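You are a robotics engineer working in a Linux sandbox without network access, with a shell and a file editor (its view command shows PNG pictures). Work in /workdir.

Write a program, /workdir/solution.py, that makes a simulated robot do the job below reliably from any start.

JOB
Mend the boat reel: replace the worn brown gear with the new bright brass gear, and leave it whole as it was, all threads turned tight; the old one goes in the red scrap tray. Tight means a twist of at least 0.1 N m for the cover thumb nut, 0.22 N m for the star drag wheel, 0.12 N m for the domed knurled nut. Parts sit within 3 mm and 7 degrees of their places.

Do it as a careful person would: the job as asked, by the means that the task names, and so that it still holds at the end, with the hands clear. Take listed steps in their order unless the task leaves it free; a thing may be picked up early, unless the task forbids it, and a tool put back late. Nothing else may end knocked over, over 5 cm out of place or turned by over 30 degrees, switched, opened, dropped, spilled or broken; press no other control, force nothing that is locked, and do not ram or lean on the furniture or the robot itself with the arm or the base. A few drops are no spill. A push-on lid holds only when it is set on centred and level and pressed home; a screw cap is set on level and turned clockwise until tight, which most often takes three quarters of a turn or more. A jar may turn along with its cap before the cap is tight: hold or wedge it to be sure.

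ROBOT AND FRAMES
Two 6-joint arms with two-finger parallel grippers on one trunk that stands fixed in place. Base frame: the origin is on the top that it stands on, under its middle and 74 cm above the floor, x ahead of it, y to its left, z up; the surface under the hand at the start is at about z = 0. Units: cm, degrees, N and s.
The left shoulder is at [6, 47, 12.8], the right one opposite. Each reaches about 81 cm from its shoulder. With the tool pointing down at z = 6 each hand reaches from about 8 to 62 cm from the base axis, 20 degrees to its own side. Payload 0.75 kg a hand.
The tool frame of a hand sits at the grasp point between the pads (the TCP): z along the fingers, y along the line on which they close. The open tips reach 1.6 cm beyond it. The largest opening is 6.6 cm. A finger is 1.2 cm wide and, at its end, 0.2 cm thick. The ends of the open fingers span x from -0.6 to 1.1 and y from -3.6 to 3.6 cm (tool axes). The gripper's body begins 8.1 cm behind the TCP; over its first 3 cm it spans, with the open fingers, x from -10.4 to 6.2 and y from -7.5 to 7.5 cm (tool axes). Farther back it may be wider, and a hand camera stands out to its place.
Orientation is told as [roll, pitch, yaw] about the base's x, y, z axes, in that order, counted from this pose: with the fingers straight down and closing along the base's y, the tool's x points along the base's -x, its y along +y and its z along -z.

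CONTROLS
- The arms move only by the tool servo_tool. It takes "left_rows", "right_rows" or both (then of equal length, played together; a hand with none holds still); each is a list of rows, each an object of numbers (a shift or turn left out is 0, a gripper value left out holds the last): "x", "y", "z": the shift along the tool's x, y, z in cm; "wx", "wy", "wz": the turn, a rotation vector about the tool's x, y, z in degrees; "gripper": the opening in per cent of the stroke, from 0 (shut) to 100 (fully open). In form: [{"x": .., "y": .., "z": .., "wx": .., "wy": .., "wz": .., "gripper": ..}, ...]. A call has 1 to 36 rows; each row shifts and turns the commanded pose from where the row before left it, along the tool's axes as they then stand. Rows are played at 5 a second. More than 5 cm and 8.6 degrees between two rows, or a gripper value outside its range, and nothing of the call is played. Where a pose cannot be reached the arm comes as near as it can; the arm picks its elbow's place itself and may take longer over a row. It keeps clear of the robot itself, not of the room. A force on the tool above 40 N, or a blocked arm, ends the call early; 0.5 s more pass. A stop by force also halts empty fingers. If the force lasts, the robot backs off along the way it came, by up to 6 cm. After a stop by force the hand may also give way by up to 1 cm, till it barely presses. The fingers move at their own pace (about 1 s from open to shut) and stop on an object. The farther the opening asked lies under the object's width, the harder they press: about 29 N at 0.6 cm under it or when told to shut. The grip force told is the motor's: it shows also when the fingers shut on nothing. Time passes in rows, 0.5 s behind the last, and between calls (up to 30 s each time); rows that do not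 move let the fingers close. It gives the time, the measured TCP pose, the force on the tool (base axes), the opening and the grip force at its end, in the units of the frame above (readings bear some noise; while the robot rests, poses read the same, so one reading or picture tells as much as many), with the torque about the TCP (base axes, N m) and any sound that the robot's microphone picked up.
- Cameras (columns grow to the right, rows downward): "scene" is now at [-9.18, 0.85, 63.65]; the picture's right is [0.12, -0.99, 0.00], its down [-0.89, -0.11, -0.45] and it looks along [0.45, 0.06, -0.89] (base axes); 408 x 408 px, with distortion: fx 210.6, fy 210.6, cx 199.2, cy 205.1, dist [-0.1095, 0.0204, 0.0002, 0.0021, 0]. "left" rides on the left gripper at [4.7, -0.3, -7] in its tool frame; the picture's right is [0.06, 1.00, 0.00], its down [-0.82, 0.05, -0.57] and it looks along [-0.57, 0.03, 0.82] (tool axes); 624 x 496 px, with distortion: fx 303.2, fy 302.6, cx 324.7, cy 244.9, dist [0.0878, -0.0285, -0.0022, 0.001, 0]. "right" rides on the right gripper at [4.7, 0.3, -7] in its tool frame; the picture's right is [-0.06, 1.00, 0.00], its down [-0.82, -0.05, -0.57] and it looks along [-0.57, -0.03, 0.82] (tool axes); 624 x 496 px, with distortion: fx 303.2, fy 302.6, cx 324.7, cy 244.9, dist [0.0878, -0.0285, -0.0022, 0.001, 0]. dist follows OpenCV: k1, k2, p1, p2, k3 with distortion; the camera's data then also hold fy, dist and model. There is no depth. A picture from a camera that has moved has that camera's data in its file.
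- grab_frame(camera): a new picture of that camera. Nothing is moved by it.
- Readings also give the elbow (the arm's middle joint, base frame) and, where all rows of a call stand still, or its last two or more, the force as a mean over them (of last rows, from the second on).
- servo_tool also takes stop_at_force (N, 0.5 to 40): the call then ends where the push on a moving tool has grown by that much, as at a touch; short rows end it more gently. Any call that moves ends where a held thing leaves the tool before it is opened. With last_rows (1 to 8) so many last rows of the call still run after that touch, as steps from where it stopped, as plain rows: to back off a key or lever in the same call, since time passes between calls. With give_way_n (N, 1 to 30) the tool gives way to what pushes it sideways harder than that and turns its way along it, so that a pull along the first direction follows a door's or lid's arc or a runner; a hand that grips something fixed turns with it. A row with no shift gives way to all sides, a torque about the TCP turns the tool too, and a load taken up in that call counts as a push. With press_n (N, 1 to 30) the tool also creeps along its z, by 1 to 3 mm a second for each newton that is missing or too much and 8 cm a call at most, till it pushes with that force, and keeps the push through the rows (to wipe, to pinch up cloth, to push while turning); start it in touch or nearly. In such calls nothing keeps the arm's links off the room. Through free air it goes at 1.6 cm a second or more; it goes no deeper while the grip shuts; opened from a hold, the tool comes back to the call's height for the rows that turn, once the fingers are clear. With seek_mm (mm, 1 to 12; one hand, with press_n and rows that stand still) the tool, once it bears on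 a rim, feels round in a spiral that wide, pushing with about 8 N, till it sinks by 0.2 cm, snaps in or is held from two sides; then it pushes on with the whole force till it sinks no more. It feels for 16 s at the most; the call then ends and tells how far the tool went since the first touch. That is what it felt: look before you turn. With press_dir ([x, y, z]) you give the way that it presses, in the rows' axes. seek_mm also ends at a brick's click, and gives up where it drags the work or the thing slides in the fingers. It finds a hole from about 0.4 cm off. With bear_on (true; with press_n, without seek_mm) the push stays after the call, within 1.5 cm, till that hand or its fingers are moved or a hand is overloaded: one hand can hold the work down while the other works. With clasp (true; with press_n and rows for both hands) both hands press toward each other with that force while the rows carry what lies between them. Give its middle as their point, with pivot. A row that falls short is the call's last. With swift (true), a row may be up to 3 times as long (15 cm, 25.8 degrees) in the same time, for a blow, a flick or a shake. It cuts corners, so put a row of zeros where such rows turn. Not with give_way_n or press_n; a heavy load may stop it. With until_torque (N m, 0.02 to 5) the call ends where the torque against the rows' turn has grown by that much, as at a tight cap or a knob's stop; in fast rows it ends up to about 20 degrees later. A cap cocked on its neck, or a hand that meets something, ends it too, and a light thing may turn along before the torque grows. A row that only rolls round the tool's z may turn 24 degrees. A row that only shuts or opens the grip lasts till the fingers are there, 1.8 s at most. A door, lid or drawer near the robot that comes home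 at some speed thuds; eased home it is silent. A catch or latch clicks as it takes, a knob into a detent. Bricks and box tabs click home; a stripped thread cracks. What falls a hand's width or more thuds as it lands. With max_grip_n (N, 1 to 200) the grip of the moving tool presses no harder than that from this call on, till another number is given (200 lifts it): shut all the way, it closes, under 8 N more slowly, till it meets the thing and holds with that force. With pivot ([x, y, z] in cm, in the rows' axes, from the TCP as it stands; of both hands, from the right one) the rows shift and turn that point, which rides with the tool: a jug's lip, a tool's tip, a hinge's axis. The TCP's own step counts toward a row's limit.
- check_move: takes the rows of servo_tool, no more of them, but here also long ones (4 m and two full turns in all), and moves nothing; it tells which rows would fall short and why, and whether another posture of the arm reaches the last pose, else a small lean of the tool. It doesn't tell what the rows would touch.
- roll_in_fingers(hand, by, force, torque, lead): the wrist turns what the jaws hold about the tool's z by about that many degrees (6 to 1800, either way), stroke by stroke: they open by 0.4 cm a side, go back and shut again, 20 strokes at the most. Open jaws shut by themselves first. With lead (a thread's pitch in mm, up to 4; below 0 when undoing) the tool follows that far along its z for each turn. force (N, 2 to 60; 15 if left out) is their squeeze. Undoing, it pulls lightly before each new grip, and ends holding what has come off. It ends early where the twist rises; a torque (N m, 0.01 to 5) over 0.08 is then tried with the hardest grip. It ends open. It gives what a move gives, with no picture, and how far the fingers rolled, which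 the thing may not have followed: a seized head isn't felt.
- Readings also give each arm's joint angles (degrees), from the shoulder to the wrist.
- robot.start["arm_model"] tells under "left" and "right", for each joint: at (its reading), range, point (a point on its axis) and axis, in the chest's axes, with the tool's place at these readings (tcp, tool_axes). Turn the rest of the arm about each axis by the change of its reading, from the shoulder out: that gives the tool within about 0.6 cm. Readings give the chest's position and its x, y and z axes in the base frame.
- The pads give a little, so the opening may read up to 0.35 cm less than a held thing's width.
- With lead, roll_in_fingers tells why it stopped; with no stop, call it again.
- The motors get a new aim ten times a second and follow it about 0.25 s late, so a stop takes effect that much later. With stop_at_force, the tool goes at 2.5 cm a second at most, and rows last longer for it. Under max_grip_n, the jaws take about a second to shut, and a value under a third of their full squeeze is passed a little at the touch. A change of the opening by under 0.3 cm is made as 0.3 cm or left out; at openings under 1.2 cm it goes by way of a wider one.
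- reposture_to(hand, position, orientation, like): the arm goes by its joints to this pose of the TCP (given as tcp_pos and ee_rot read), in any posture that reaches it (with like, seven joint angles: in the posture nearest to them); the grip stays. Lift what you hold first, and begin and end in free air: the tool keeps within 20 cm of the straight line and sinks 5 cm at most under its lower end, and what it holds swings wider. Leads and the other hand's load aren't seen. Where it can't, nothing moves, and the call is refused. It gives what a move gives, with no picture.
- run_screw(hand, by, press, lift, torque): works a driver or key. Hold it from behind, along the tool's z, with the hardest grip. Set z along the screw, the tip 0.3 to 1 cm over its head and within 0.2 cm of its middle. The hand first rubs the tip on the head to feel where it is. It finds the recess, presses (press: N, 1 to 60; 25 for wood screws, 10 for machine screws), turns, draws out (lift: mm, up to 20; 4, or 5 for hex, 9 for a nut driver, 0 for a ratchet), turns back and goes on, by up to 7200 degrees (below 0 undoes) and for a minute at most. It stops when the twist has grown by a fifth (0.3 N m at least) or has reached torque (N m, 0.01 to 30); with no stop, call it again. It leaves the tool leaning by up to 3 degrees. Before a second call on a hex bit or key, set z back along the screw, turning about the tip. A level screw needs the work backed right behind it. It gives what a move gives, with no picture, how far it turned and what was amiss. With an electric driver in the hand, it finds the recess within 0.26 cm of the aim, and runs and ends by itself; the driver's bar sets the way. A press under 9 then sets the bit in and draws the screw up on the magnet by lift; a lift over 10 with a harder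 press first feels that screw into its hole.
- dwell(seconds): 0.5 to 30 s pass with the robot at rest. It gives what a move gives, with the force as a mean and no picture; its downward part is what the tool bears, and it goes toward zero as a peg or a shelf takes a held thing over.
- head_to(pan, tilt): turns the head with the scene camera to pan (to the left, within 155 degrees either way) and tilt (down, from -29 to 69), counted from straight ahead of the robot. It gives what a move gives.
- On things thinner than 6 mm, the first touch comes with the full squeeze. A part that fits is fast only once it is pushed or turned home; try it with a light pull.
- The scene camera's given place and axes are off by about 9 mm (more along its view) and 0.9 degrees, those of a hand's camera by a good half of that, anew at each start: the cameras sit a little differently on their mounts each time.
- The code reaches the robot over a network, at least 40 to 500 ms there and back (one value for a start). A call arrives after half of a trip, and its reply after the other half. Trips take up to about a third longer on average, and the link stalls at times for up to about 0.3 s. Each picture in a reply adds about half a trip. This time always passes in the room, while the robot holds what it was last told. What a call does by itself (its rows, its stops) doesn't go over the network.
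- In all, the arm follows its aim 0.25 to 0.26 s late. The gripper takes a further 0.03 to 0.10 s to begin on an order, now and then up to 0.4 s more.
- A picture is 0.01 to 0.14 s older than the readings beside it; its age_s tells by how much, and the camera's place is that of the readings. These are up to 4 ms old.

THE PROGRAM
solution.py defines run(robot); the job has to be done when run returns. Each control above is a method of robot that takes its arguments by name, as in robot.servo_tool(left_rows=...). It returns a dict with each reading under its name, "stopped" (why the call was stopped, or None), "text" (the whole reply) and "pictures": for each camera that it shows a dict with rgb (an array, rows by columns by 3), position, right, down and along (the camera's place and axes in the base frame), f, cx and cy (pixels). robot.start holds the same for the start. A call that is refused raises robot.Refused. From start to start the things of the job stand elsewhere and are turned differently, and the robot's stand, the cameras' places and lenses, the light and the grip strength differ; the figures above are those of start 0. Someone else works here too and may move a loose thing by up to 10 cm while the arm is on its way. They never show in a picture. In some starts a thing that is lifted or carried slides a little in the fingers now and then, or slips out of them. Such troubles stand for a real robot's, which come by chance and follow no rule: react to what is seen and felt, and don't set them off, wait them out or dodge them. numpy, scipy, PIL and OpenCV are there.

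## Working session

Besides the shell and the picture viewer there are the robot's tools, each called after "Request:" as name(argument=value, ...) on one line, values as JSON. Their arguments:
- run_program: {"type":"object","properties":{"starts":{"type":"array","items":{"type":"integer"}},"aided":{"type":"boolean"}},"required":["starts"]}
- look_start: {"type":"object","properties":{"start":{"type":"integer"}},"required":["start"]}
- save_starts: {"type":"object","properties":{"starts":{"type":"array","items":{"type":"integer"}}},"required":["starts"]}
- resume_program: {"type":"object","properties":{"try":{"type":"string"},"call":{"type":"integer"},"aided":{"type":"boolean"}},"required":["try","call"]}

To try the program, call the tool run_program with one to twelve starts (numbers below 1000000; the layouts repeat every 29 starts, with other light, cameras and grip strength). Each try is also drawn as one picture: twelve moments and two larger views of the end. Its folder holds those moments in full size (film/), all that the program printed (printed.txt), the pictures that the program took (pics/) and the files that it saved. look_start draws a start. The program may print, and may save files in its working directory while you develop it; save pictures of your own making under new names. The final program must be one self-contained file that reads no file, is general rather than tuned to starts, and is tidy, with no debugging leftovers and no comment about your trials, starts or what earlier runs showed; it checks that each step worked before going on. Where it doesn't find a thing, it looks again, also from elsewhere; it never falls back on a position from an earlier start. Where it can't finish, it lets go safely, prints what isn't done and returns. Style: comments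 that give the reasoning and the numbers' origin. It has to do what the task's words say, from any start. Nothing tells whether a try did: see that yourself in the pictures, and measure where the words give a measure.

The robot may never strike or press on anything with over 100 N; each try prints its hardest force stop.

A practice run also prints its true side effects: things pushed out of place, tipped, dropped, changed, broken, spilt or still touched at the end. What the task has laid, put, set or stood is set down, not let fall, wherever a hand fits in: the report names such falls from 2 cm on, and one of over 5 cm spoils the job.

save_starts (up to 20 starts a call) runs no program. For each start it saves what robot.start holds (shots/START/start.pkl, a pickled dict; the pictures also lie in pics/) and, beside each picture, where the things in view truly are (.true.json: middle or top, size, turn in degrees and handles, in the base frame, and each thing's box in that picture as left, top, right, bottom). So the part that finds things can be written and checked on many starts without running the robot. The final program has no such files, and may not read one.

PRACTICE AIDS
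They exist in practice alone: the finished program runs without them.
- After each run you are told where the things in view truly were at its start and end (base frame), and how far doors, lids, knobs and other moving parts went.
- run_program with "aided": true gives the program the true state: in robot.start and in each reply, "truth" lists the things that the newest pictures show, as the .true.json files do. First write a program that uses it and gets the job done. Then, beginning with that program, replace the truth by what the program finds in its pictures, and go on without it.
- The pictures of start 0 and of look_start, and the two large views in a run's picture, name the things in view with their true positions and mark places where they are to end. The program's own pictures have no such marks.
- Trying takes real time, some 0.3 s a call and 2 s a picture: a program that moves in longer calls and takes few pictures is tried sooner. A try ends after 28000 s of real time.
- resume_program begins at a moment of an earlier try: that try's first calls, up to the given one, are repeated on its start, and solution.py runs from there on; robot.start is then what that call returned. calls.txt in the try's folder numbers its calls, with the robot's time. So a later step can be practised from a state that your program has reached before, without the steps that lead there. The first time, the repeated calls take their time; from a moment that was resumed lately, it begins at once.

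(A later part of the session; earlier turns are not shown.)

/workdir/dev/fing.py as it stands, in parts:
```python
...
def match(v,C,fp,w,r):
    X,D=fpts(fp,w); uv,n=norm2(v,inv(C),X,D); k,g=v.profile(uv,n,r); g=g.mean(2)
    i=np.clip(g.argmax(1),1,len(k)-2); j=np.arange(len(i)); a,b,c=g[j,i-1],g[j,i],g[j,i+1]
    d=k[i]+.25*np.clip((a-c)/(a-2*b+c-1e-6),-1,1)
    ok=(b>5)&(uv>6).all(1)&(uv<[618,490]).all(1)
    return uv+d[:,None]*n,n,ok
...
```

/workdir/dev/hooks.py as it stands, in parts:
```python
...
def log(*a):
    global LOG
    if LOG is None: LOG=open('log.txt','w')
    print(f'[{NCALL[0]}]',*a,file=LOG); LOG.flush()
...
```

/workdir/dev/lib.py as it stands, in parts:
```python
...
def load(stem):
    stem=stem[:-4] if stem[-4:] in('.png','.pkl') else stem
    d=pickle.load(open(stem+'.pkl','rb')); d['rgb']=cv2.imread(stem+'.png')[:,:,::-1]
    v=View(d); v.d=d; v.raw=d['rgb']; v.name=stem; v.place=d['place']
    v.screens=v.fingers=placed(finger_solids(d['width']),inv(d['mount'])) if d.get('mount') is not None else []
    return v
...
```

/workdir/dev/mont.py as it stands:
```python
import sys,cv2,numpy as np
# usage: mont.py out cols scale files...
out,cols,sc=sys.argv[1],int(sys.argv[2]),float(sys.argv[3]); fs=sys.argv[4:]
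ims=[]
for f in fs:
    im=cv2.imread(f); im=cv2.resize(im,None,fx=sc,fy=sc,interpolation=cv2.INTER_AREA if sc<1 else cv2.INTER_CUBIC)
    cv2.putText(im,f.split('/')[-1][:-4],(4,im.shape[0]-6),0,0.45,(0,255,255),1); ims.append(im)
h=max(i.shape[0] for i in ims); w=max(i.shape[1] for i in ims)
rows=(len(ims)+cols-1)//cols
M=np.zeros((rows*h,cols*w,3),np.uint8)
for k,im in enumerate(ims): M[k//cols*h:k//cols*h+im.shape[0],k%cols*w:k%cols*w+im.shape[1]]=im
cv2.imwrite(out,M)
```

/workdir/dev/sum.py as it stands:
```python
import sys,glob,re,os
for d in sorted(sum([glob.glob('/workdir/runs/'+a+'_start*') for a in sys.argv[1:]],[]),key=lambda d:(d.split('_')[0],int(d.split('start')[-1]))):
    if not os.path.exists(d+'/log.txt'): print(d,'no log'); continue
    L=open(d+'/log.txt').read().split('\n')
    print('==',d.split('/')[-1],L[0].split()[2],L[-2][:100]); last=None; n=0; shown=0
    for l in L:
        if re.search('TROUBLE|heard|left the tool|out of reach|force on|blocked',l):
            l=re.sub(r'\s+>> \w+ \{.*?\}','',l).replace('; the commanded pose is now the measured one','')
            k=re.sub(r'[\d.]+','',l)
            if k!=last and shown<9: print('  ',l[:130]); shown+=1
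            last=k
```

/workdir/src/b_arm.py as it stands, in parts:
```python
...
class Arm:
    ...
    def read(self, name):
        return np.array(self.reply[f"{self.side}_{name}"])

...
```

Request:
run_program(starts=[1,2,4,5,7,10,11,28], aided=true)

```text
start 1: the program ran to its end; ended at 2027 s after 1360 calls; force stops 0; side effects: none; picture: runs/031_start1/film.png
truly, at the start (base frame, cm): bright brass gear middle [14.5, -5.7, 0.8], turned -176.0 degrees; gear case cover middle [27.0, -4.0, 9.9], turned -90.0 degrees; twin knob handle middle [27.0, -5.3, 15.6], turned -90.0 degrees; cover thumb nut middle [29.1, -1.2, 11.3], turned -90.0 degrees; cover thumb nut middle [24.9, -1.2, 11.3], turned -90.0 degrees; star drag wheel middle [27.0, -5.5, 13.2], turned -90.0 degrees; domed knurled nut middle [27.0, -5.3, 15.3], turned -90.0 degrees; red scrap tray top [26.3, 13.0, 0.4], turned -90.0 degrees; red scrap tray middle [26.3, 13.0, 1.1], turned -90.0 degrees; yellow parts board middle [31.2, -26.0, 0.9], turned -90.0 degrees; surf reel spool middle [35.8, 33.8, 3.0], turned -90.0 degrees; clutch hood middle [25.3, 33.5, 1.7], turned -90.0 degrees; leaflet middle [60.2, 1.9, 13.3], turned -88.0 degrees; white parts board middle [32.2, 40.0, 0.8], turned -90.0 degrees; roller clutch middle [24.8, 41.2, 1.6], turned -90.0 degrees
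truly, at the end (base frame, cm): bright brass gear middle [27.0, -5.3, 9.6], turned 83.0 degrees; gear case cover middle [27.0, -4.1, 9.9], turned -90.0 degrees; twin knob handle middle [27.0, -5.3, 15.6], turned -91.0 degrees; cover thumb nut middle [24.9, -1.2, 11.3], turned 50.0 degrees; star drag wheel middle [26.9, -5.1, 13.2], turned 130.0 degrees; domed knurled nut middle [27.0, -5.3, 15.3], turned 72.0 degrees; worn brown gear middle [26.0, 12.7, 1.2], turned -49.0 degrees; red scrap tray top [25.6, 12.8, 0.4], turned -90.0 degrees; surf reel spool middle [35.8, 33.8, 3.0], turned -90.0 degrees; surf reel rotor middle [35.6, 45.5, 3.7], turned -90.0 degrees; roller clutch middle [24.8, 41.2, 1.6], turned -90.0 degrees; clutch hood middle [25.3, 33.5, 1.7], turned -90.0 degrees; pinion bearing middle [24.8, 47.8, 1.6], turned -90.0 degrees; white parts board middle [32.2, 40.0, 0.8], turned -90.0 degrees; yellow parts board middle [31.2, -26.0, 0.9], turned -90.0 degrees; red scrap tray middle [25.6, 12.8, 1.1], turned -90.0 degrees
DONE

start 2: the program ran to its end; ended at 1244 s after 737 calls; force stops 1, the hardest at 40 N; side effects: none; picture: runs/031_start2/film.png
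truly, at the start (base frame, cm): bright brass gear middle [13.5, -12.2, 0.8], turned -55.0 degrees; gear case cover middle [27.0, -4.0, 9.9], turned -90.0 degrees; white spacer sleeve middle [27.0, -5.3, 11.5], turned -90.0 degrees; twin knob handle middle [27.0, -5.3, 15.6], turned -90.0 degrees; cover thumb nut middle [29.1, -1.2, 11.3], turned -90.0 degrees; cover thumb nut middle [24.9, -1.2, 11.3], turned -90.0 degrees; star drag wheel middle [27.0, -5.5, 13.2], turned -90.0 degrees; domed knurled nut middle [27.0, -5.3, 15.3], turned -90.0 degrees; red scrap tray top [26.3, 13.0, 0.4], turned -90.0 degrees; surf reel rotor middle [35.6, 45.5, 3.7], turned -90.0 degrees; pinion bearing middle [24.8, 47.8, 1.6], turned -90.0 degrees; roller clutch middle [24.8, 41.2, 1.6], turned -90.0 degrees; surf reel spool middle [35.8, 33.8, 3.0], turned -90.0 degrees; yellow parts board middle [31.2, -26.0, 0.9], turned -90.0 degrees; white parts board middle [32.2, 40.0, 0.8], turned -90.0 degrees; clutch hood middle [25.3, 33.5, 1.7], turned -90.0 degrees
truly, at the end (base frame, cm): bright brass gear middle [13.5, -12.2, 0.8], turned -55.0 degrees; gear case cover middle [4.7, -19.2, 1.5], turned -62.0 degrees; white spacer sleeve middle [12.9, 1.0, 2.7], turned -62.0 degrees; twin knob handle middle [12.7, -22.4, 1.7], turned -80.0 degrees; cover thumb nut middle [12.8, 7.0, 0.7], turned -58.0 degrees; cover thumb nut middle [7.7, -11.1, 0.7], turned -69.0 degrees; star drag wheel middle [13.6, -5.7, 0.5], turned 66.0 degrees; domed knurled nut middle [17.4, 3.7, 0.8], turned -67.0 degrees; worn brown gear middle [12.9, 1.0, 0.8], turned -54.0 degrees; red scrap tray top [26.3, 13.0, 0.4], turned -90.0 degrees; roller clutch middle [24.8, 41.2, 1.6], turned -90.0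 degrees; surf reel rotor middle [35.6, 45.5, 3.7], turned -90.0 degrees; clutch hood middle [25.3, 33.5, 1.7], turned -90.0 degrees; surf reel spool middle [35.8, 33.8, 3.0], turned -90.0 degrees; pinion bearing middle [24.8, 47.8, 1.6], turned -90.0 degrees; white parts board middle [32.2, 40.0, 0.8], turned -90.0 degrees
GAVE UP the worn gear is nowhere to be seen

start 4: the program ran to its end; ended at 1741 s after 1366 calls; force stops 0; side effects: none; picture: runs/031_start4/film.png
truly, at the start (base frame, cm): bright brass gear middle [24.8, -22.5, 1.5], turned 122.0 degrees; gear case cover middle [27.0, -4.0, 9.9], turned -90.0 degrees; white spacer sleeve middle [27.0, -5.3, 11.5], turned -90.0 degrees; twin knob handle middle [27.0, -5.3, 15.6], turned -90.0 degrees; cover thumb nut middle [29.1, -1.2, 11.3], turned -90.0 degrees; cover thumb nut middle [24.9, -1.2, 11.3], turned -90.0 degrees; star drag wheel middle [27.0, -5.5, 13.2], turned -90.0 degrees; domed knurled nut middle [27.0, -5.3, 15.3], turned -90.0 degrees; red scrap tray top [26.3, 13.0, 0.4], turned -90.0 degrees; surf reel rotor middle [35.6, 45.5, 3.7], turned -90.0 degrees; pinion bearing middle [24.8, 47.8, 1.6], turned -90.0 degrees; roller clutch middle [24.8, 41.2, 1.6], turned -90.0 degrees; surf reel spool middle [35.8, 33.8, 3.0], turned -90.0 degrees; white parts board middle [32.2, 40.0, 0.8], turned -90.0 degrees; clutch hood middle [25.3, 33.5, 1.7], turned -90.0 degrees; yellow parts board middle [32.4, -31.2, 0.9], turned -116.0 degrees
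truly, at the end (base frame, cm): bright brass gear middle [27.0, -5.3, 9.6], turned 105.0 degrees; gear case cover middle [27.0, -4.1, 9.9], turned -90.0 degrees; twin knob handle middle [27.0, -5.3, 15.6], turned -90.0 degrees; cover thumb nut middle [24.9, -1.2, 11.3], turned 11.0 degrees; star drag wheel middle [27.0, -5.5, 13.2], turned -87.0 degrees; domed knurled nut middle [27.0, -5.3, 15.3], turned 159.0 degrees; worn brown gear middle [26.5, 13.0, 1.2], turned -41.0 degrees; red scrap tray top [26.8, 13.4, 0.4], turned -90.0 degrees; surf reel spool middle [35.8, 33.8, 3.0], turned -90.0 degrees; surf reel rotor middle [35.6, 45.5, 3.7], turned -90.0 degrees; roller clutch middle [24.8, 41.2, 1.6], turned -90.0 degrees; clutch hood middle [25.3, 33.5, 1.7], turned -90.0 degrees; pinion bearing middle [24.8, 47.8, 1.6], turned -90.0 degrees; white parts board middle [32.2, 40.0, 0.8], turned -90.0 degrees; yellow parts board middle [32.4, -31.2, 0.9], turned -116.0 degrees; red scrap tray middle [26.8, 13.4, 1.1], turned -90.0 degrees
DONE

start 5: the program ran to its end; ended at 1728 s after 1361 calls; force stops 0; side effects: none; picture: runs/031_start5/film.png
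truly, at the start (base frame, cm): bright brass gear middle [16.5, 11.0, 0.8], turned 171.0 degrees; gear case cover middle [27.0, 1.0, 9.9], turned -90.0 degrees; twin knob handle middle [27.0, -0.3, 15.6], turned -90.0 degrees; cover thumb nut middle [29.1, 3.8, 11.3], turned -90.0 degrees; cover thumb nut middle [24.9, 3.8, 11.3], turned -90.0 degrees; star drag wheel middle [27.0, -0.5, 13.2], turned -90.0 degrees; domed knurled nut middle [27.0, -0.3, 15.3], turned -90.0 degrees; red scrap tray top [26.3, 18.0, 0.4], turned -90.0 degrees; red scrap tray middle [26.3, 18.0, 1.1], turned -90.0 degrees; surf reel spool middle [35.8, 38.8, 3.0], turned -90.0 degrees; clutch hood middle [25.3, 38.5, 1.7], turned -90.0 degrees; roller clutch middle [24.8, 46.2, 1.6], turned -90.0 degrees; yellow parts board middle [31.2, -21.0, 0.9], turned -90.0 degrees; white parts board middle [32.2, 45.0, 0.8], turned -90.0 degrees; surf reel rotor middle [35.6, 50.5, 3.7], turned -90.0 degrees
truly, at the end (base frame, cm): gear case cover middle [27.0, 1.0, 9.9], turned -90.0 degrees; twin knob handle middle [27.0, -0.3, 15.6], turned -91.0 degrees; cover thumb nut middle [29.1, 3.8, 11.3], turned 14.0 degrees; cover thumb nut middle [24.9, 3.8, 11.3], turned 54.0 degrees; star drag wheel middle [26.9, -0.1, 13.2], turned 128.0 degrees; domed knurled nut middle [27.0, -0.3, 15.3], turned 53.0 degrees; worn brown gear middle [26.5, 17.8, 1.2], turned -80.0 degrees; red scrap tray top [26.3, 18.0, 0.4], turned -90.0 degrees; surf reel spool middle [35.8, 38.8, 3.0], turned -90.0 degrees; clutch hood middle [25.3, 38.5, 1.7], turned -90.0 degrees; roller clutch middle [24.8, 46.2, 1.6], turned -90.0 degrees; surf reel rotor middle [35.6, 50.5, 3.7], turned -90.0 degrees; white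 parts board middle [32.2, 45.0, 0.8], turned -90.0 degrees; pinion bearing middle [24.8, 52.8, 1.6], turned -90.0 degrees; yellow parts board middle [31.2, -21.0, 0.9], turned -90.0 degrees; red scrap tray middle [26.3, 18.0, 1.1], turned -90.0 degrees
DONE

start 7: the program ran to its end; ended at 1906 s after 1323 calls; force stops 4, the hardest at 52 N; side effects: none; picture: runs/031_start7/film.png
truly, at the start (base frame, cm): bright brass gear middle [13.7, -17.4, 1.2], turned -92.0 degrees; gear case cover middle [22.0, 1.0, 9.9], turned -90.0 degrees; white spacer sleeve middle [22.0, -0.3, 11.5], turned -90.0 degrees; twin knob handle middle [22.0, -0.3, 15.6], turned -90.0 degrees; cover thumb nut middle [24.1, 3.8, 11.3], turned -90.0 degrees; cover thumb nut middle [19.9, 3.8, 11.3], turned -90.0 degrees; star drag wheel middle [22.0, -0.5, 13.2], turned -90.0 degrees; domed knurled nut middle [22.0, -0.3, 15.3], turned -90.0 degrees; red scrap tray top [21.3, 18.0, 0.4], turned -90.0 degrees; yellow parts board middle [25.1, -19.9, 0.9], turned -94.0 degrees; red scrap tray middle [21.3, 18.0, 1.1], turned -90.0 degrees; leaflet middle [49.7, -3.6, 13.3], turned -96.0 degrees; surf reel spool middle [30.8, 38.8, 3.0], turned -90.0 degrees; clutch hood middle [20.3, 38.5, 1.7], turned -90.0 degrees; white parts board middle [27.2, 45.0, 0.8], turned -90.0 degrees; roller clutch middle [19.8, 46.2, 1.6], turned -90.0 degrees
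truly, at the end (base frame, cm): gear case cover middle [22.0, 1.0, 9.9], turned -91.0 degrees; white spacer sleeve middle [22.0, -0.3, 11.5], turned -41.0 degrees; twin knob handle middle [22.0, -0.3, 15.6], turned -91.0 degrees; cover thumb nut middle [24.1, 3.8, 11.3], turned 25.0 degrees; cover thumb nut middle [19.9, 3.8, 11.3], turned 58.0 degrees; star drag wheel middle [21.8, -0.4, 13.2], turned -166.0 degrees; domed knurled nut middle [22.0, -0.3, 15.3], turned 73.0 degrees; worn brown gear middle [21.8, 18.6, 1.2], turned -80.0 degrees; red scrap tray top [21.9, 18.3, 0.4], turned -91.0 degrees; surf reel spool middle [30.8, 38.8, 3.0], turned -90.0 degrees; clutch hood middle [20.3, 38.5, 1.7], turned -90.0 degrees; surf reel rotor middle [30.6, 50.5, 3.7], turned -90.0 degrees; roller clutch middle [19.8, 46.2, 1.6], turned -90.0 degrees; white parts board middle [27.2, 45.0, 0.8], turned -90.0 degrees; pinion bearing middle [19.8, 52.8, 1.6], turned -90.0 degrees; yellow parts board middle [25.1, -19.9, 0.9], turned -94.0 degrees
DONE

start 10: the program ran to its end; ended at 1842 s after 1319 calls; force stops 1, the hardest at 40 N; side effects: none; picture: runs/031_start10/film.png
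truly, at the start (base frame, cm): bright brass gear middle [1.4, -16.2, 1.2], turned 116.0 degrees; gear case cover middle [22.0, 1.0, 9.9], turned -90.0 degrees; twin knob handle middle [22.0, -0.3, 15.6], turned -90.0 degrees; cover thumb nut middle [24.1, 3.8, 11.3], turned -90.0 degrees; cover thumb nut middle [19.9, 3.8, 11.3], turned -90.0 degrees; star drag wheel middle [22.0, -0.5, 13.2], turned -90.0 degrees; domed knurled nut middle [22.0, -0.3, 15.3], turned -90.0 degrees; red scrap tray top [21.3, 18.0, 0.4], turned -90.0 degrees; leaflet middle [48.6, -9.5, 13.3], turned -106.0 degrees; red scrap tray middle [21.3, 18.0, 1.1], turned -90.0 degrees; surf reel spool middle [30.8, 38.8, 3.0], turned -90.0 degrees; yellow parts board middle [15.3, -21.5, 0.9], turned -73.0 degrees; clutch hood middle [20.3, 38.5, 1.7], turned -90.0 degrees; white parts board middle [27.2, 45.0, 0.8], turned -90.0 degrees; roller clutch middle [19.8, 46.2, 1.6], turned -90.0 degrees; surf reel rotor middle [30.6, 50.5, 3.7], turned -90.0 degrees
truly, at the end (base frame, cm): gear case cover middle [22.0, 0.9, 9.9], turned -90.0 degrees; twin knob handle middle [22.0, -0.4, 15.6], turned -178.0 degrees; cover thumb nut middle [24.1, 3.8, 11.3], turned 40.0 degrees; cover thumb nut middle [19.9, 3.8, 11.3], turned 30.0 degrees; star drag wheel middle [22.0, -0.5, 13.2], turned -85.0 degrees; domed knurled nut middle [6.9, -0.5, 0.8], turned -35.0 degrees; yellow parts board middle [15.3, -21.5, 0.9], turned -73.0 degrees; red scrap tray middle [21.3, 18.0, 1.1], turned -90.0 degrees; leaflet middle [48.6, -9.5, 13.3], turned -106.0 degrees; clutch hood middle [20.3, 38.5, 1.7], turned -90.0 degrees
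GAVE UP the left arm was stopped on its way (out of reach)

start 11: the program ran to its end; ended at 1625 s after 1290 calls; force stops 1, the hardest at 45 N; side effects: none; picture: runs/031_start11/film.png
truly, at the start (base frame, cm): bright brass gear middle [3.7, -16.2, 0.8], turned 49.0 degrees; gear case cover middle [27.0, -14.0, 9.9], turned -90.0 degrees; white spacer sleeve middle [27.0, -15.3, 11.5], turned -90.0 degrees; twin knob handle middle [27.0, -15.3, 15.6], turned -90.0 degrees; cover thumb nut middle [29.1, -11.2, 11.3], turned -90.0 degrees; cover thumb nut middle [24.9, -11.2, 11.3], turned -90.0 degrees; star drag wheel middle [27.0, -15.5, 13.2], turned -90.0 degrees; domed knurled nut middle [27.0, -15.3, 15.3], turned -90.0 degrees; red scrap tray top [26.3, 3.0, 0.4], turned -90.0 degrees; surf reel rotor middle [35.6, 35.5, 3.7], turned -90.0 degrees; yellow parts board middle [31.2, -36.0, 0.9], turned -90.0 degrees; pinion bearing middle [24.8, 37.8, 1.6], turned -90.0 degrees; roller clutch middle [24.8, 31.2, 1.6], turned -90.0 degrees; white parts board middle [32.2, 30.0, 0.8], turned -90.0 degrees; surf reel spool middle [35.8, 23.8, 3.0], turned -90.0 degrees; leaflet middle [60.7, 49.0, 13.3], turned -90.0 degrees
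truly, at the end (base frame, cm): gear case cover middle [27.0, -14.1, 9.9], turned -90.0 degrees; white spacer sleeve middle [27.0, -15.3, 11.5], turned -97.0 degrees; twin knob handle middle [27.0, -15.3, 15.6], turned -91.0 degrees; cover thumb nut middle [29.1, -11.2, 11.3], turned 36.0 degrees; cover thumb nut middle [24.9, -11.2, 11.3], turned 44.0 degrees; star drag wheel middle [27.2, -15.3, 13.2], turned -13.0 degrees; domed knurled nut middle [27.0, -15.3, 15.3], turned 78.0 degrees; worn brown gear middle [25.9, 3.4, 1.2], turned -83.0 degrees; red scrap tray top [26.3, 3.0, 0.4], turned -90.0 degrees; surf reel rotor middle [35.6, 35.5, 3.7], turned -90.0 degrees; pinion bearing middle [24.8, 37.8, 1.6], turned -90.0 degrees; roller clutch middle [24.8, 31.2, 1.6], turned -90.0 degrees; yellow parts board middle [31.2, -36.0, 0.9], turned -90.0 degrees; white parts board middle [32.2, 30.0, 0.8], turned -90.0 degrees; surf reel spool middle [35.8, 23.8, 3.0], turned -90.0 degrees; clutch hood middle [25.3, 23.5, 1.7], turned -90.0 degrees
DONE

start 28: the program ran to its end; ended at 1725 s after 1404 calls; force stops 2, the hardest at 42 N; side effects: none; picture: runs/031_start28/film.png
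truly, at the start (base frame, cm): bright brass gear middle [36.0, -3.1, 0.8], turned -42.0 degrees; gear case cover middle [22.0, 1.0, 9.9], turned -90.0 degrees; twin knob handle middle [22.0, -0.3, 15.6], turned -90.0 degrees; cover thumb nut middle [24.1, 3.8, 11.3], turned -90.0 degrees; cover thumb nut middle [19.9, 3.8, 11.3], turned -90.0 degrees; star drag wheel middle [22.0, -0.5, 13.2], turned -90.0 degrees; domed knurled nut middle [22.0, -0.3, 15.3], turned -90.0 degrees; red scrap tray top [21.3, 18.0, 0.4], turned -90.0 degrees; yellow parts board middle [26.2, -21.0, 0.9], turned -90.0 degrees; red scrap tray middle [21.3, 18.0, 1.1], turned -90.0 degrees; leaflet middle [56.1, -8.4, 13.3], turned -88.0 degrees; surf reel spool middle [30.8, 38.8, 3.0], turned -90.0 degrees; clutch hood middle [20.3, 38.5, 1.7], turned -90.0 degrees
truly, at the end (base frame, cm): twin knob handle middle [22.1, -0.3, 15.6], turned 52.0 degrees; domed knurled nut middle [6.0, -4.8, 0.8], turned -46.0 degrees; yellow parts board middle [26.2, -21.0, 0.9], turned -90.0 degrees; red scrap tray middle [21.3, 18.0, 1.1], turned -90.0 degrees
GAVE UP the fingers do not get down round the domed nut
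```

```bash
cd /workdir; python3 dev/sum.py 031
```

```text
== 031_start1 right [1360] DONE
   [542] TROUBLE the cover does not come off
   [716] TROUBLE the new gear is not where it was
== 031_start2 right [735] GAVE UP the worn gear is nowhere to be seen
   [115] stopped in row 1 (right hand): the force on the tool passed its limit at 40 N (the readings are from after the stop)
   [176] TROUBLE row 1 steps farther than a row can; nothing moved
   [195] right hand out of reach, approached as far as the arm can: row 7 (row 7: joint 5 at its end (1 is at the shoulder); short by
   [195] TROUBLE the fingers do not get down round the star drag wheel
   [344] TROUBLE the spacer sleeve is not on the reel
   [583] TROUBLE the worn gear does not come off
   [629] TROUBLE the worn gear does not lie where it was put
   [659] TROUBLE the worn gear is not where it was
   [677] TROUBLE the worn gear is nowhere to be seen
== 031_start4 right [1366] DONE
   [332] stopped in row 1 (right hand): the held thing left the tool
   [332] TROUBLE the star drag wheel does not come off
== 031_start5 left [1360] DONE
   [1055] TROUBLE the fingers do not get between the arms of the star drag wheel
   [1124] TROUBLE row 1 steps farther than a row can; nothing moved
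   [1126] stopped in row 3 (left hand): the held thing left the tool
== 031_start7 left [1323] DONE
   [87] stopped in row 1 (left hand): the force on the tool passed its limit at 40 N (the readings are from after the stop)
   [90] TROUBLE the domed nut does not lie where it was put
   [521] TROUBLE the worn gear does not come off
   [1214] stopped in row 4 (left hand): the force on the tool passed its limit at 52 N (the readings are from after the stop)
   [1214] TROUBLE the left arm was stopped on its way (stopped in row 4 (left hand): the force on the tool passed its limit at 52 N (
   [1215] stopped in row 7 (left hand): the force on the tool passed its limit at 40 N (the readings are from after the stop)
   [1216] TROUBLE the left arm was stopped on its way (stopped in row 4 (left hand): the force on the tool passed its limit at 40 N (
== 031_start10 left [1319] GAVE UP the left arm was stopped on its way (out of reach)
   [89] TROUBLE the domed nut does not lie where it was put
   [97] TROUBLE the handle is not on the reel
   [115] TROUBLE the fingers did not get hold of the handle
   [290] stopped in row 1 (left hand): the force on the tool passed its limit at 40 N (the readings are from after the stop)
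   [1267] TROUBLE the fingers did not get hold of the domed nut
   [1291] stopped in row 3 (left hand): the held thing left the tool
   [1294] TROUBLE the domed nut is not on the reel
   [1301] left hand out of reach, approached as far as the arm can: row 17 (row 17: the arm would meet the robot's body; short by 2.3
   [1301] TROUBLE the left arm was stopped on its way (out of reach)
== 031_start11 right [1290] DONE
   [363] stopped in row 1 (right hand): the held thing left the tool
   [363] TROUBLE the star drag wheel does not come off
   [685] TROUBLE the new gear is not where it was
   [1046] stopped in row 2 (right hand): the force on the tool passed its limit at 45 N (the readings are from after the stop)
== 031_start28 left [1404] GAVE UP the fingers do not get down round the domed nut
   [90] TROUBLE the handle is not on the reel
   [255] stopped in row 1 (left hand): the force on the tool passed its limit at 40 N (the readings are from after the stop)
   [1004] stopped in row 1 (left hand): the held thing left the tool
   [1124] TROUBLE the fingers do not get between the arms of the star drag wheel
   [1186] TROUBLE the handle is not where it was
   [1243] stopped in row 6 (left hand): the arm was blocked (hand on something outside)
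   [1244] TROUBLE the fingers do not get down round the domed nut
   [1320] heard: thud
   [1327] TROUBLE the fingers did not get hold of the domed nut
```

```bash
cd /workdir && cat > dev/lg.py <<'E'
import sys,re
d='/workdir/runs/'+sys.argv[1]; L=open(d+'/log.txt').read().split('\n')
for a in sys.argv[2:]:
    a,b=map(int,a.split('-')); print('--',sys.argv[1],a,b)
    for l in L:
        m=re.match(r'\[(\d+)\]',l)
        if m and a<=int(m[1])<=b: print(re.sub(r'\s+',' ',l).replace('; the commanded pose is now the measured one','').replace("{'until_torque': ","{").replace('the torque grew by the amount asked','torque').replace('servo_tool ','')[:200])
E
cat > dev/r2.py <<'E'
exec(open('/workdir/dev/lib.py').read())
R=pickle.load(open('/workdir/runs/'+sys.argv[1]+'/rec.pkl','rb'))
p=None
for r in R:
    if int(sys.argv[2])<=r['n']<=int(sys.argv[3]):
        if p is None: p=r['m'][:3,3].copy(); print('from',p)
        print(r['n'],len(r['path']),r['m'][:3,3]-p,'tilt',np.degrees(r['m'][:2,2]).round(1),'lead',(r['J']@(r['path'][-1]-r['q']))[:3]*100,'wr %.0f'%np.degrees(r['q'][5]),'F',r['w'][:3].round(),'w',r['width'],(r['stopped'] or '')[30:60])
E
python3 dev/lg.py 031_start1 525-560 705-735; python3 dev/r2.py 031_start1 528 543; python3 dev/lg.py 031_start2 95-125 160-200 340-350
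```

```text
-- 031_start1 525 560
[542] lift cover False 4.98 [2.5 4.9 2.1]
[542] TROUBLE the cover does not come off
[547] reel p0547 0.89 [ 0.03 -0.01 -0.03 0.22 -0.09 0.05]
[547] onpin p0547 cover 0.68 [ 0. 0. 0.04 0.16 -0. 0.06] TRUE [27.0, -4.0, 9.9] y-91 t0
-- 031_start1 705 735
[707] laid worn gear [26.57 12.64 0.35 -1.44 -0.27 33.76]
[708] onbench p0708 worn gear 0.76 [25.95 12.5 0.36 -0.13 -0.06 33.39] TRUE [26.0, 12.7, 1.2] y-49 t0
[708] CHECKPOINT 8 t 1029.7
[708] STEP mount new gear
[711] search new gear scene [(0.69, array([13.92, -5.92, 0.4 ]))] TRUE [14.5, -5.7, 0.8] y-176 t0
[714] onbench p0714 new gear 0.79 [14.93 -6.18 0.38 -0.22 -0.05 4.65] TRUE [14.5, -5.7, 0.8] y-176 t0
[716] onbench p0716 new gear 0.28 [16.26 -4.25 0.35 -0.21 -0.11 4.57] TRUE [18.1, -0.8, 0.8] y-176 t0
[716] TROUBLE the new gear is not where it was
[721] search new gear p0721 [(0.78, array([18.37, -1.59, 0.4 ]))] TRUE [18.1, -0.8, 0.8] y-176 t0
[724] onbench p0724 new gear 0.8 [18.53 -1.2 0.38 -0.01 -0.2 -4.9 ] TRUE [18.1, -0.8, 0.8] y-176 t0
[726] onbench p0726 new gear 0.79 [18.26 -1.14 0.35 -0.02 -0.05 1.16] TRUE [18.1, -0.8, 0.8] y-176 t0
[735] picked new gear 3.66 [-0.12 0.06 -0.14 -0.22 -0.14 -0.01]
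from [27.14 -4.4  10.73]
528 1 [0. 0. 0.] tilt [-0.2  0.8] lead [-0.03 -0.25 -0.02] wr 29 F [1. 3. 1.] w 6.55 
529 1 [ 0.01 -0.01 -0.  ] tilt [-0.2  0.8] lead [-0.13 -0.07  0.08] wr 29 F [2. 4. 2.] w 6.55 
530 3 [-0.06 -0.02 -0.01] tilt [-0.3  0.8] lead [-0.06 -0.06  0.09] wr 29 F [-0.  1.  1.] w 4.96 
531 1 [-0.1  -0.06  0.1 ] tilt [-0.5  0.6] lead [0.01 0.05 0.58] wr 29 F [-5. -8. -6.] w 4.96 
532 1 [-0.1  -0.04  0.47] tilt [-0.6  0.4] lead [0.01 0.02 0.41] wr 29 F [-5. -8. -5.] w 4.96 
533 1 [-0.09 -0.07  0.83] tilt [-0.7  0.2] lead [-0.01  0.05  0.56] wr 29 F [-5. -7. -6.] w 4.96 
534 1 [-0.08 -0.06  1.33] tilt [-0.8 -0. ] lead [-0.02  0.03  0.56] wr 29 F [-4. -6. -6.] w 4.96 
535 1 [-0.1  -0.03  1.77] tilt [-0.9 -0.2] lead [-0.01 -0.01  0.62] wr 29 F [-3. -6. -7.] w 4.98 
536 1 [-0.11 -0.02  2.31] tilt [-1.1 -0.3] lead [-0.   -0.03  0.58] wr 29 F [-4. -7. -7.] w 4.98 
537 1 [-0.16 -0.14  3.01] tilt [-1.3 -1. ] lead [-0.03  0.11  0.38] wr 29 F [ -5. -12.  -5.] w 4.98 
538 1 [-0.14 -0.13  3.56] tilt [-1.3 -1.2] lead [-0.01  0.12  0.33] wr 29 F [ -6. -11.  -5.] w 4.98 
539 1 [-0.15 -0.1   3.83] tilt [-1.4 -1.2] lead [0.05 0.09 0.57] wr 29 F [ -5. -10.  -5.] w 4.98 
540 1 [-0.06  0.02  3.93] tilt [-1.2 -0.7] lead [-0.04 -0.17  1.47] wr 29 F [ 8. 16.  1.] w 4.98 
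541 1 [-0.06  0.    3.93] tilt [-1.2 -0.7] lead [ 0.03 -0.01  1.17] wr 29 F [-1. -0. -5.] w 4.98 
542 1 [-0.04 -0.02  3.71] tilt [-1.  -0.6] lead [-0.11  0.    0.19] wr 29 F [2. 5. 2.] w 4.98 
543 1 [-0.04 -0.02  3.71] tilt [-1.  -0.6] lead [-0.11  0.    0.19] wr 29 F [3. 6. 3.] w 6.58 
-- 031_start2 95 125
[105] lift handle True 1.68 [-5.4 -8.6 -5.2]
[105] spot handle [ 13.5 -23. 0. ] 1.3
[107] inhand p0107 handle 0.68 [ 0.02 0. 0.05 -0.35 -0.15 0.04]
[107] ground p0107 92 1.0
[115] >> {} stopped in row 1 (right hand): the force on the tool passed its limit at 40 N (the readings are from after the stop)
[117] laid handle [ 13.38 -23. 0.26 0.75 -0.15 9.82]
[118] onbench p0118 handle 0.86 [ 13.52 -23.02 0.03 -0.29 0.06 9.62] TRUE [12.7, -22.4, 1.7] y-80 t0
[118] CHECKPOINT 2 t 209.6
[118] STEP remove star drag wheel
[121] reel p0121 0.69 [-0.06 0.02 0.07 0. 0.3 -0.02]
[121] onpin p0121 star drag wheel 0.84 [-0. -0.01 0. -0.06 0.54 -0.27] TRUE [27.0, -5.5, 13.2] y-90 t0
-- 031_start2 160 200
[173] turn star drag wheel 287 608 {} Tz -0.04 w 4.75 [ 0.38 -0.36 1.85] 
[176] TROUBLE row 1 steps farther than a row can; nothing moved
[181] reel p0181 0.53 [ 0.04 0.01 0.02 -0.11 0.04 -0.09]
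[181] onpin p0181 star drag wheel 0.86 [-0. 0. 0.2 0.8 1.02 43.86] TRUE [27.2, -5.2, 13.3] y26 t0
[186] TROUBLE row 1 steps farther than a row can; nothing moved
[191] reel p0191 0.64 [-0.06 0.07 -0.03 -0.02 -0.24 -0.1 ]
[191] onpin p0191 star drag wheel 0.8 [ 0.01 0. 0.14 1.33 0.27 43.87] TRUE [27.2, -5.2, 13.3] y26 t0
[195] >> {} right hand out of reach, approached as far as the arm can: row 7 (row 7: joint 5 at its end (1 is at the shoulder); short by 0.3 cm and 5.0 degrees)
[195] TROUBLE the fingers do not get down round the star drag wheel
[200] reel p0200 0.72 [ 0.05 -0.06 -0.01 0. 0.12 -0.02]
[200] onpin p0200 star drag wheel 0.87 [ 0. -0. 0.15 0.04 0.6 43.66] TRUE [27.2, -5.2, 13.3] y26 t0
-- 031_start2 340 350
[340] laid star drag wheel [14.43 -6.39 0.07 0.5 -0.6 84.1 ]
[341] onbench p0341 star drag wheel 0.9 [14.46 -6.37 0.05 0.13 0.04 83.92] TRUE [13.6, -5.7, 0.5] y66 t0
[341] CHECKPOINT 3 t 541.1
[341] STEP remove spacer sleeve
[344] reel p0344 0.69 [ 0.05 -0.02 0.07 -0.15 -0.03 0.08]
[344] onpin p0344 spacer sleeve 0.41 [ 0. -0. 0.05 0.05 -0.36 0.28] TRUE [27.0, -5.3, 11.5] y-90 t0
[344] TROUBLE the spacer sleeve is not on the reel
[349] onpin p0349 spacer sleeve 0.38 [-0. -0.01 0.18 1.24 -0.68 0.17] TRUE [27.0, -5.3, 11.5] y-90 t0
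[349] search spacer sleeve p0349 [] TRUE [27.0, -5.3, 11.5] y-90 t0
```

```bash
cd /workdir && python3 dev/r2.py 031_start2 108 117; python3 dev/r2.py 031_start2 172 177; python3 dev/lg.py 031_start2 350-375 560-660 | cut -c1-170; python3 dev/mont.py m.png 3 0.8 runs/031_start2/p0344.png runs/031_start2/p0349.png runs/031_start2/p0181.png
```

```text
from [ 12.38 -22.59   3.46]
108 6 [0. 0. 0.] tilt [-2.1  2.3] lead [-0.16 -0.2  -0.44] wr 27 F [-0.  0.  6.] w 1.68 
109 1 [ 0.26 -0.08 -0.36] tilt [-1.9  3.1] lead [-0.07 -0.13 -0.1 ] wr 28 F [0. 5. 3.] w 1.68 
110 1 [ 0.35 -0.31 -0.95] tilt [-2.1  1.7] lead [-0.12  0.12 -0.12] wr 28 F [-3. -9.  0.] w 1.68 
111 1 [ 0.43 -0.01 -1.12] tilt [-1.7  3. ] lead [-0.34 -0.16 -0.12] wr 28 F [2. 4. 2.] w 1.68 
112 1 [ 0.19 -0.14 -1.53] tilt [-2.2  2.1] lead [-0.25 -0.05 -0.33] wr 28 F [-0. -5.  2.] w 1.68 
113 1 [ 0.19 -0.17 -1.55] tilt [-2.  3.] lead [-0.04 -0.16 -0.46] wr 28 F [-1.  1. 19.] w 1.68 
114 1 [ 0.17 -0.2  -1.55] tilt [-1.8  4. ] lead [ 0.1  -0.13 -0.66] wr 29 F [-4. -6. 31.] w 1.68 
115 1 [ 0.18 -0.15 -1.55] tilt [-2.2  2.5] lead [ 0.24 -0.02 -1.08] wr 28 F [0. 3. 7.] w 1.68  the force on the tool passed 
116 1 [ 0.48 -0.08 -1.52] tilt [-1.7  2.7] lead [-0.3  -0.07 -0.03] wr 28 F [6. 3. 4.] w 2.81 
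117 5 [ 0.09 -0.28  2.21] tilt [-2.  3.] lead [0.05 0.36 0.69] wr 27 F [-0.  2. -8.] w 2.9 
from [27.   -5.82 14.69]
172 1 [0. 0. 0.] tilt [-3.8  0.6] lead [ 0.26 -0.37  0.4 ] wr -119 F [3. 8. 1.] w 4.79 
173 20 [ 0.4  -0.42  0.17] tilt [-3.5 -0.1] lead [-0.14  0.05  0.23] wr 168 F [1. 1. 0.] w 4.75 
174 1 [ 0.4  -0.42  0.17] tilt [-3.5 -0.1] lead [-0.14  0.05  0.23] wr 169 F [0. 1. 1.] w 4.75 
175 5 [ 0.02 -0.44  0.09] tilt [-4.3 -0.4] lead [0.42 0.27 1.59] wr 97 F [1. 6. 0.] w 4.88 
176 1 [ 0.06 -0.43  0.12] tilt [-4.   0.5] lead [0.84 0.27 1.54] wr 97 F [0. 8. 3.] w 4.95 
177 1 [ 0.06 -0.43  0.12] tilt [-4.   0.5] lead [0.19 0.07 0.28] wr 97 F [1. 8. 3.] w 4.95 
-- 031_start2 350 375
[352] onpin p0352 spacer sleeve 0.55 [ 0. 0. -0.14 -0.44 1.27 0.34] TRUE [27.0, -5.3, 11.5] y-90 t0
[355] reel p0355 0.68 [-0.02 0. -0. -0.01 -0.01 0.06]
[355] onpin p0355 spacer sleeve 0.43 [-0. -0.01 1.17 0.26 -0.65 0.1 ] TRUE [27.0, -5.3, 11.5] y-90 t0
[355] TROUBLE the spacer sleeve is not on the reel
[360] onpin p0360 spacer sleeve 0.36 [ 0.01 -0. 0.04 0.8 0.83 0.09] TRUE [27.0, -5.3, 11.5] y-90 t0
[360] search spacer sleeve p0360 [] TRUE [27.0, -5.3, 11.5] y-90 t0
[363] onpin p0363 spacer sleeve 0.39 [0. 0. 1.35 0.55 1.06 0.08] TRUE [27.0, -5.3, 11.5] y-90 t0
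[363] search spacer sleeve p0363 [(0.47, array([ 15.27, -12.56, 0.4 ]))] TRUE [27.0, -5.3, 11.5] y-90 t0
[366] onpin p0366 spacer sleeve 0.39 [ 0. 0. 1.37 -0.65 -0.04 -0.17] TRUE [27.0, -5.3, 11.5] y-90 t0
[366] search spacer sleeve p0366 [(0.47, array([ 14.93, -12.48, 0.4 ]))] TRUE [27.0, -5.3, 11.5] y-90 t0
[369] search spacer sleeve scene [(0.69, array([ 14.1 , -28.92, 0.4 ]))] TRUE [27.0, -5.3, 11.5] y-90 t0
[369] CHECKPOINT 4 t 591.7
[369] STEP remove far thumb nut
[372] reel p0372 0.68 [-0.04 -0. 0.05 0.2 0.03 -0.06]
[372] onpin p0372 far thumb nut 0.66 [ 0. -0. 0.07 -0.07 0.11 0.2 ] TRUE [29.1, -1.2, 11.3] y-90 t0 [24.9, -1.2, 11.3] y-90 t0
-- 031_start2 560 660
[583] lift worn gear False 3.66 [ -6.3 -10.5 -6.1]
[583] TROUBLE the worn gear does not come off
[588] reel p0588 0.64 [-0.02 0.04 -0.04 -0.13 0. -0.05]
[588] onpin p0588 worn gear 0.48 [-0. 0. 0.14 -0.79 0.22 0.02] TRUE [27.0, -5.3, 9.6] y-72 t0
[614] lift worn gear True 3.73 [-3.6 -7.5 -7.1]
[614] spot worn gear [14. 0.5 0. ] 0.9217384648770444
[616] inhand p0616 worn gear 0.44 [ 0.01 -0. -0.1 -1.87 0.48 0.01]
[616] ground p0616 112 1.0
[628] laid worn gear [14.05 0.61 0.24 1.52 -0.51 17.92]
[629] onbench p0629 worn gear 0.47 [14.05 0.53 0.04 0.23 -0.13 21.53] TRUE [12.9, 1.0, 0.8] y-54 t0
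[629] TROUBLE the worn gear does not lie where it was put
[634] search worn gear p0634 [(0.69, array([14.25, 0.41, 0.4 ]))] TRUE [12.9, 1.0, 0.8] y-54 t0
[644] cam left 0.9865771812080537 [ 5.55 -0.45 -8.11 -28.67 -26.16 83.88]
[646] calib p0646 0.95 [-0.19 1.12 -0.14 1.15 -1.49 2.55] [-0. 0.04 -0.08 1.76 -0.39 -0.01] [27.27 -5.62 1.76]
[648] calib p0648 0.98 [-0.45 0.07 -0.14 0.2 -0.14 0.08] [-0. -0.94 1.35 1.86 -0.93 -2.06] [26.5 -5.41 -0.25]
[650] calib p0650 0.97 [ 0. -0.08 0.16 -0.35 0.15 -0.16] [ 0. -0.51 0.75 1.8 -0.69 -2.29] [26.54 -5.57 -0.54]
[652] calib p0652 0.96 [ 0.11 -0.19 0.08 -0.29 0.01 -0. ] [-0. -0.73 1.15 1.78 -0.85 -2.3 ] [26.54 -5.53 -0.56]
[654] calib p0654 0.99 [-0.08 0.05 0. -0.19 -0.04 0.05] [-0. -0.79 1.22 1.77 -0.83 -2.46] [26.49 -5.49 -0.7 ]
[657] onbench p0657 worn gear 0.56 [14. 0.31 0.41 -0.09 -0. 0.5 ] TRUE [12.9, 1.0, 0.8] y-54 t0
[659] onbench p0659 worn gear 0.48 [14.04 0.47 0.39 -0.05 0.26 0.3 ] TRUE [12.9, 1.0, 0.8] y-54 t0
[659] TROUBLE the worn gear is not where it was
```

View /workdir/m.png

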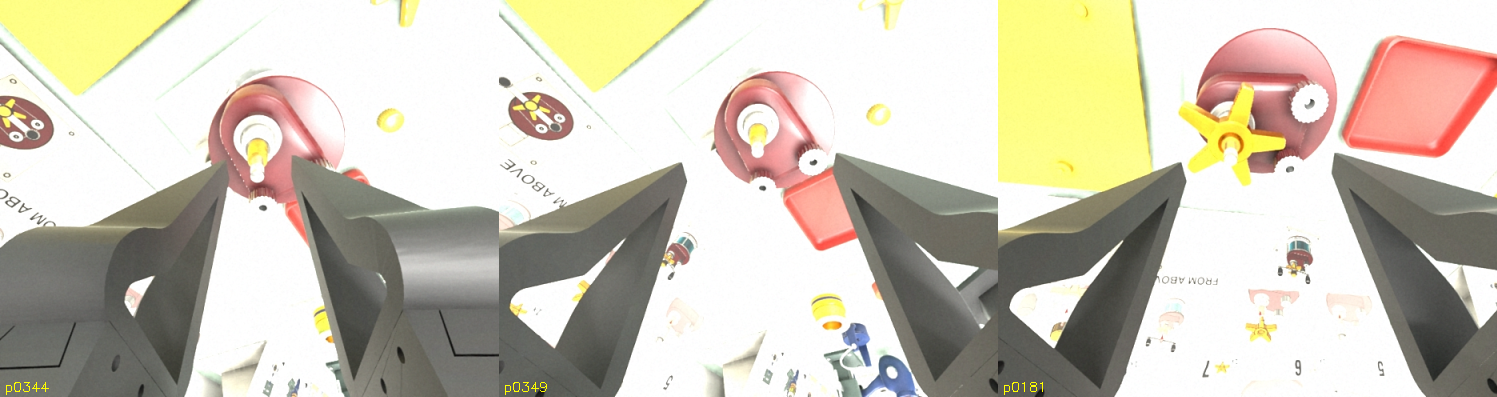

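```bash
cd /workdir && cat > dev/r3.py <<'E'
exec(open('/workdir/dev/lib.py').read())
out=[]
for s in range(31):
    st=pickle.load(open(f'shots/{s}/start.pkl','rb'))
    out.append(f"{s}:"+'/'.join('%d(%d)'%(np.percentile(st['pictures'][c]['rgb'][...,1],60),100*(st['pictures'][c]['rgb'].min(2)>245).mean()) for c in('scene','left','right')))
print(' '.join(out))
for d in sorted(glob.glob('runs/031_*')):
    R=pickle.load(open(d+'/rec.pkl','rb')); up=[];dn=[]
    for a,r in zip(R,R[1:]):
        if len(r['path'])>1 or a['side']!=r['side']: continue
        dz=r['m'][2,3]-a['m'][2,3]; p=r['tau'][2]/r['J'][2,2]
        if dz>.15: up.append((p,r['w'][2]))
        if dz<-.15: dn.append((p,r['w'][2]))
    q=[1,10,50,90,99]; print(d[9:],'up',np.percentile(up,q,axis=0).T.round().ravel(),'down',np.percentile(dn,q,axis=0).T.round().ravel())
E
python3 dev/r3.py; sed -i "s/'w',r\['width'\]/'P %.0f'%(r['tau'][2]\/r['J'][2,2]),'w',r['width']/" dev/r2.py; python3 dev/r2.py 031_start1 538 542;python3 dev/r2.py 031_start2 110 115; python3 dev/r2.py 031_start7 80 89; python3 dev/r2.py 031_start7 514 521
```

```text
0:169(0)/158(0)/142(0) 1:173(0)/144(0)/149(0) 2:161(0)/145(0)/255(52) 3:157(0)/143(0)/147(0) 4:159(0)/142(0)/151(0) 5:158(0)/158(0)/161(0) 6:160(0)/134(0)/176(0) 7:177(0)/173(0)/144(0) 8:170(0)/141(0)/161(0) 9:163(0)/161(0)/173(0) 10:166(0)/144(0)/127(0) 11:151(0)/164(0)/148(0) 12:162(0)/159(0)/182(0) 13:145(0)/151(0)/149(0) 14:167(0)/142(0)/147(0) 15:159(0)/152(0)/154(0) 16:168(0)/152(0)/163(0) 17:147(0)/151(0)/137(0) 18:196(0)/160(0)/137(0) 19:163(0)/148(0)/140(0) 20:178(0)/156(0)/145(0) 21:151(0)/157(0)/144(0) 22:156(0)/145(0)/135(0) 23:176(0)/152(0)/146(0) 24:146(0)/155(0)/159(0) 25:166(0)/152(0)/172(0) 26:173(0)/164(0)/152(0) 27:149(0)/144(0)/174(0) 28:154(0)/150(0)/140(0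) 29:158(0)/163(0)/146(0) 30:194(1)/139(0)/152(0)
start1 up [-17. -14. -12.  -9.  17.  -8.  -7.  -6.  -4.   3.] down [-18.   4.  10.  13.  18.  -3.   1.   4.   5.   8.]
start10 up [-18. -16. -14. -11.  17.  -9.  -8.  -7.  -5.   4.] down [-18.   5.  12.  15.  31.  -2.   0.   5.   6.  23.]
start11 up [-28. -12.  -9.  -6.  13. -24.  -7.  -5.  -3.   3.] down [-16.  -8.   9.  11.  14.  -3.   0.   3.   5.   9.]
start2 up [-16. -13. -11.  -8.  -1.  -8.  -7.  -6.  -5.  -0.] down [-16.   5.   9.  12.  16.  -1.   2.   4.   5.   8.]
start28 up [-20. -17. -15. -11.  17. -10.  -9.  -7.  -5.   3.] down [-19.   4.  13.  17.  33.  -2.   1.   5.   7.  21.]
start4 up [-28. -13. -10.  -7.  15. -21.  -7.  -6.  -4.   3.] down [-16.   6.  10.  13.  17.  -3.   1.   4.   5.   6.]
start5 up [-33. -25. -14. -11.   5. -12.  -9.  -7.  -5.   1.] down [-18.   7.  12.  16.  20.  -2.   1.   5.   6.  10.]
start7 up [-19. -16. -13.  -8.   2.  -9.  -8.  -6.  -4.   0.] down [-17.   6.  10.  14.  20.  -3.   1.   4.   6.   9.]
from [27.   -4.53 14.29]
538 1 [0. 0. 0.] tilt [-1.3 -1.2] lead [-0.01  0.12  0.33] wr 29 F [ -6. -11.  -5.] P -14 w 4.98 
539 1 [-0.01  0.03  0.27] tilt [-1.4 -1.2] lead [0.05 0.09 0.57] wr 29 F [ -5. -10.  -5.] P -13 w 4.98 
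540 1 [0.08 0.15 0.37] tilt [-1.2 -0.7] lead [-0.04 -0.17  1.47] wr 29 F [ 8. 16.  1.] P 14 w 4.98 
541 1 [0.08 0.13 0.37] tilt [-1.2 -0.7] lead [ 0.03 -0.01  1.17] wr 29 F [-1. -0. -5.] P -5 w 4.98 
542 1 [0.1  0.11 0.15] tilt [-1.  -0.6] lead [-0.11  0.    0.19] wr 29 F [2. 5. 2.] P 7 w 4.98 
from [ 12.73 -22.9    2.51]
110 1 [0. 0. 0.] tilt [-2.1  1.7] lead [-0.12  0.12 -0.12] wr 28 F [-3. -9.  0.] P -16 w 1.68 
111 1 [ 0.08  0.3  -0.17] tilt [-1.7  3. ] lead [-0.34 -0.16 -0.12] wr 28 F [2. 4. 2.] P 10 w 1.68 
112 1 [-0.16  0.17 -0.58] tilt [-2.2  2.1] lead [-0.25 -0.05 -0.33] wr 28 F [-0. -5.  2.] P -8 w 1.68 
113 1 [-0.16  0.14 -0.6 ] tilt [-2.  3.] lead [-0.04 -0.16 -0.46] wr 28 F [-1.  1. 19.] P 16 w 1.68 
114 1 [-0.18  0.11 -0.6 ] tilt [-1.8  4. ] lead [ 0.1  -0.13 -0.66] wr 29 F [-4. -6. 31.] P 13 w 1.68 
115 1 [-0.17  0.16 -0.6 ] tilt [-2.2  2.5] lead [ 0.24 -0.02 -1.08] wr 28 F [0. 3. 7.] P 11 w 1.68  the force on the tool passed 
from [22.47  0.44 17.72]
80 1 [0. 0. 0.] tilt [-1.5  1.2] lead [ 0.04 -0.04  0.24] wr 159 F [-3.  8. -4.] P -8 w 1.94 
81 1 [ 0.01 -0.02  0.11] tilt [-1.5  1.1] lead [ 0.02 -0.02  0.3 ] wr 158 F [-4. 13. -7.] P -14 w 1.94 
82 1 [-0.   -0.    0.17] tilt [-1.5  1.1] lead [ 0.03 -0.04  0.36] wr 159 F [-5. 12. -7.] P -14 w 1.94 
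83 20 [-10.     8.84  -6.66] tilt [-1.7  1.9] lead [ 0.11  0.27 -0.68] wr 59 F [ 0. -1.  4.] P 4 w 1.94 
85 6 [ -9.22   8.12 -11.53] tilt [-0.1 -2.1] lead [-0.61  1.22 -3.35] wr 61 F [-5.  7. 38.] P 40 w 1.94 
86 1 [ -9.03   8.91 -11.32] tilt [-0.7  0.2] lead [-1.69  1.08 -3.66] wr 58 F [-0. 18. 33.] P 19 w 1.94 
87 1 [ -9.11   9.05 -11.1 ] tilt [-1.   1.4] lead [-2.51  1.06 -4.02] wr 58 F [ 1. -1.  0.] P 2 w 1.94 the force on the tool passed i
88 1 [ -9.1    9.06 -11.1 ] tilt [-1.   1.4] lead [-0.01 -0.01 -0.  ] wr 58 F [ 1. -4.  2.] P 7 w 3.15 
89 5 [-9.2   9.26 -7.61] tilt [-1.4  2.1] lead [ 0.08 -0.34  1.18] wr 58 F [ 1. -0. -8.] P -6 w 3.15 
from [22.41  0.53 11.96]
514 1 [0. 0. 0.] tilt [-2.2  2.5] lead [ 0.2  -0.18  0.6 ] wr -0 F [-4. 10. -6.] P -13 w 3.69 
515 1 [ 0.04 -0.02  0.45] tilt [-2.1  2.8] lead [ 0.08 -0.17  0.66] wr -0 F [-3.  9. -6.] P -13 w 3.69 
516 1 [ 0.02 -0.01  1.06] tilt [-2.1  2.9] lead [ 0.1  -0.17  0.55] wr -0 F [-4. 10. -7.] P -14 w 3.69 
517 1 [ 0.04 -0.01  1.52] tilt [-2.1  3. ] lead [ 0.07 -0.15  0.59] wr -0 F [-4. 10. -6.] P -14 w 3.69 
518 1 [0.04 0.   2.22] tilt [-2.2  3. ] lead [ 0.07 -0.15  0.39] wr -0 F [-5. 13. -6.] P -15 w 3.69 
519 1 [ 0.04 -0.06  2.03] tilt [-2.1  2.8] lead [0.03 0.02 1.6 ] wr -0 F [  8. -20.   3.] P 17 w 3.69 
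520 1 [ 0.03 -0.05  2.05] tilt [-2.1  2.8] lead [ 0.08 -0.11  1.25] wr -0 F [-1.  4. -7.] P -8 w 3.69 
521 1 [-0.   -0.04  2.27] tilt [-2.1  2.9] lead [ 0.11 -0.11  0.34] wr -0 F [-2. 12. -6.] P -14 w 3.69 
```

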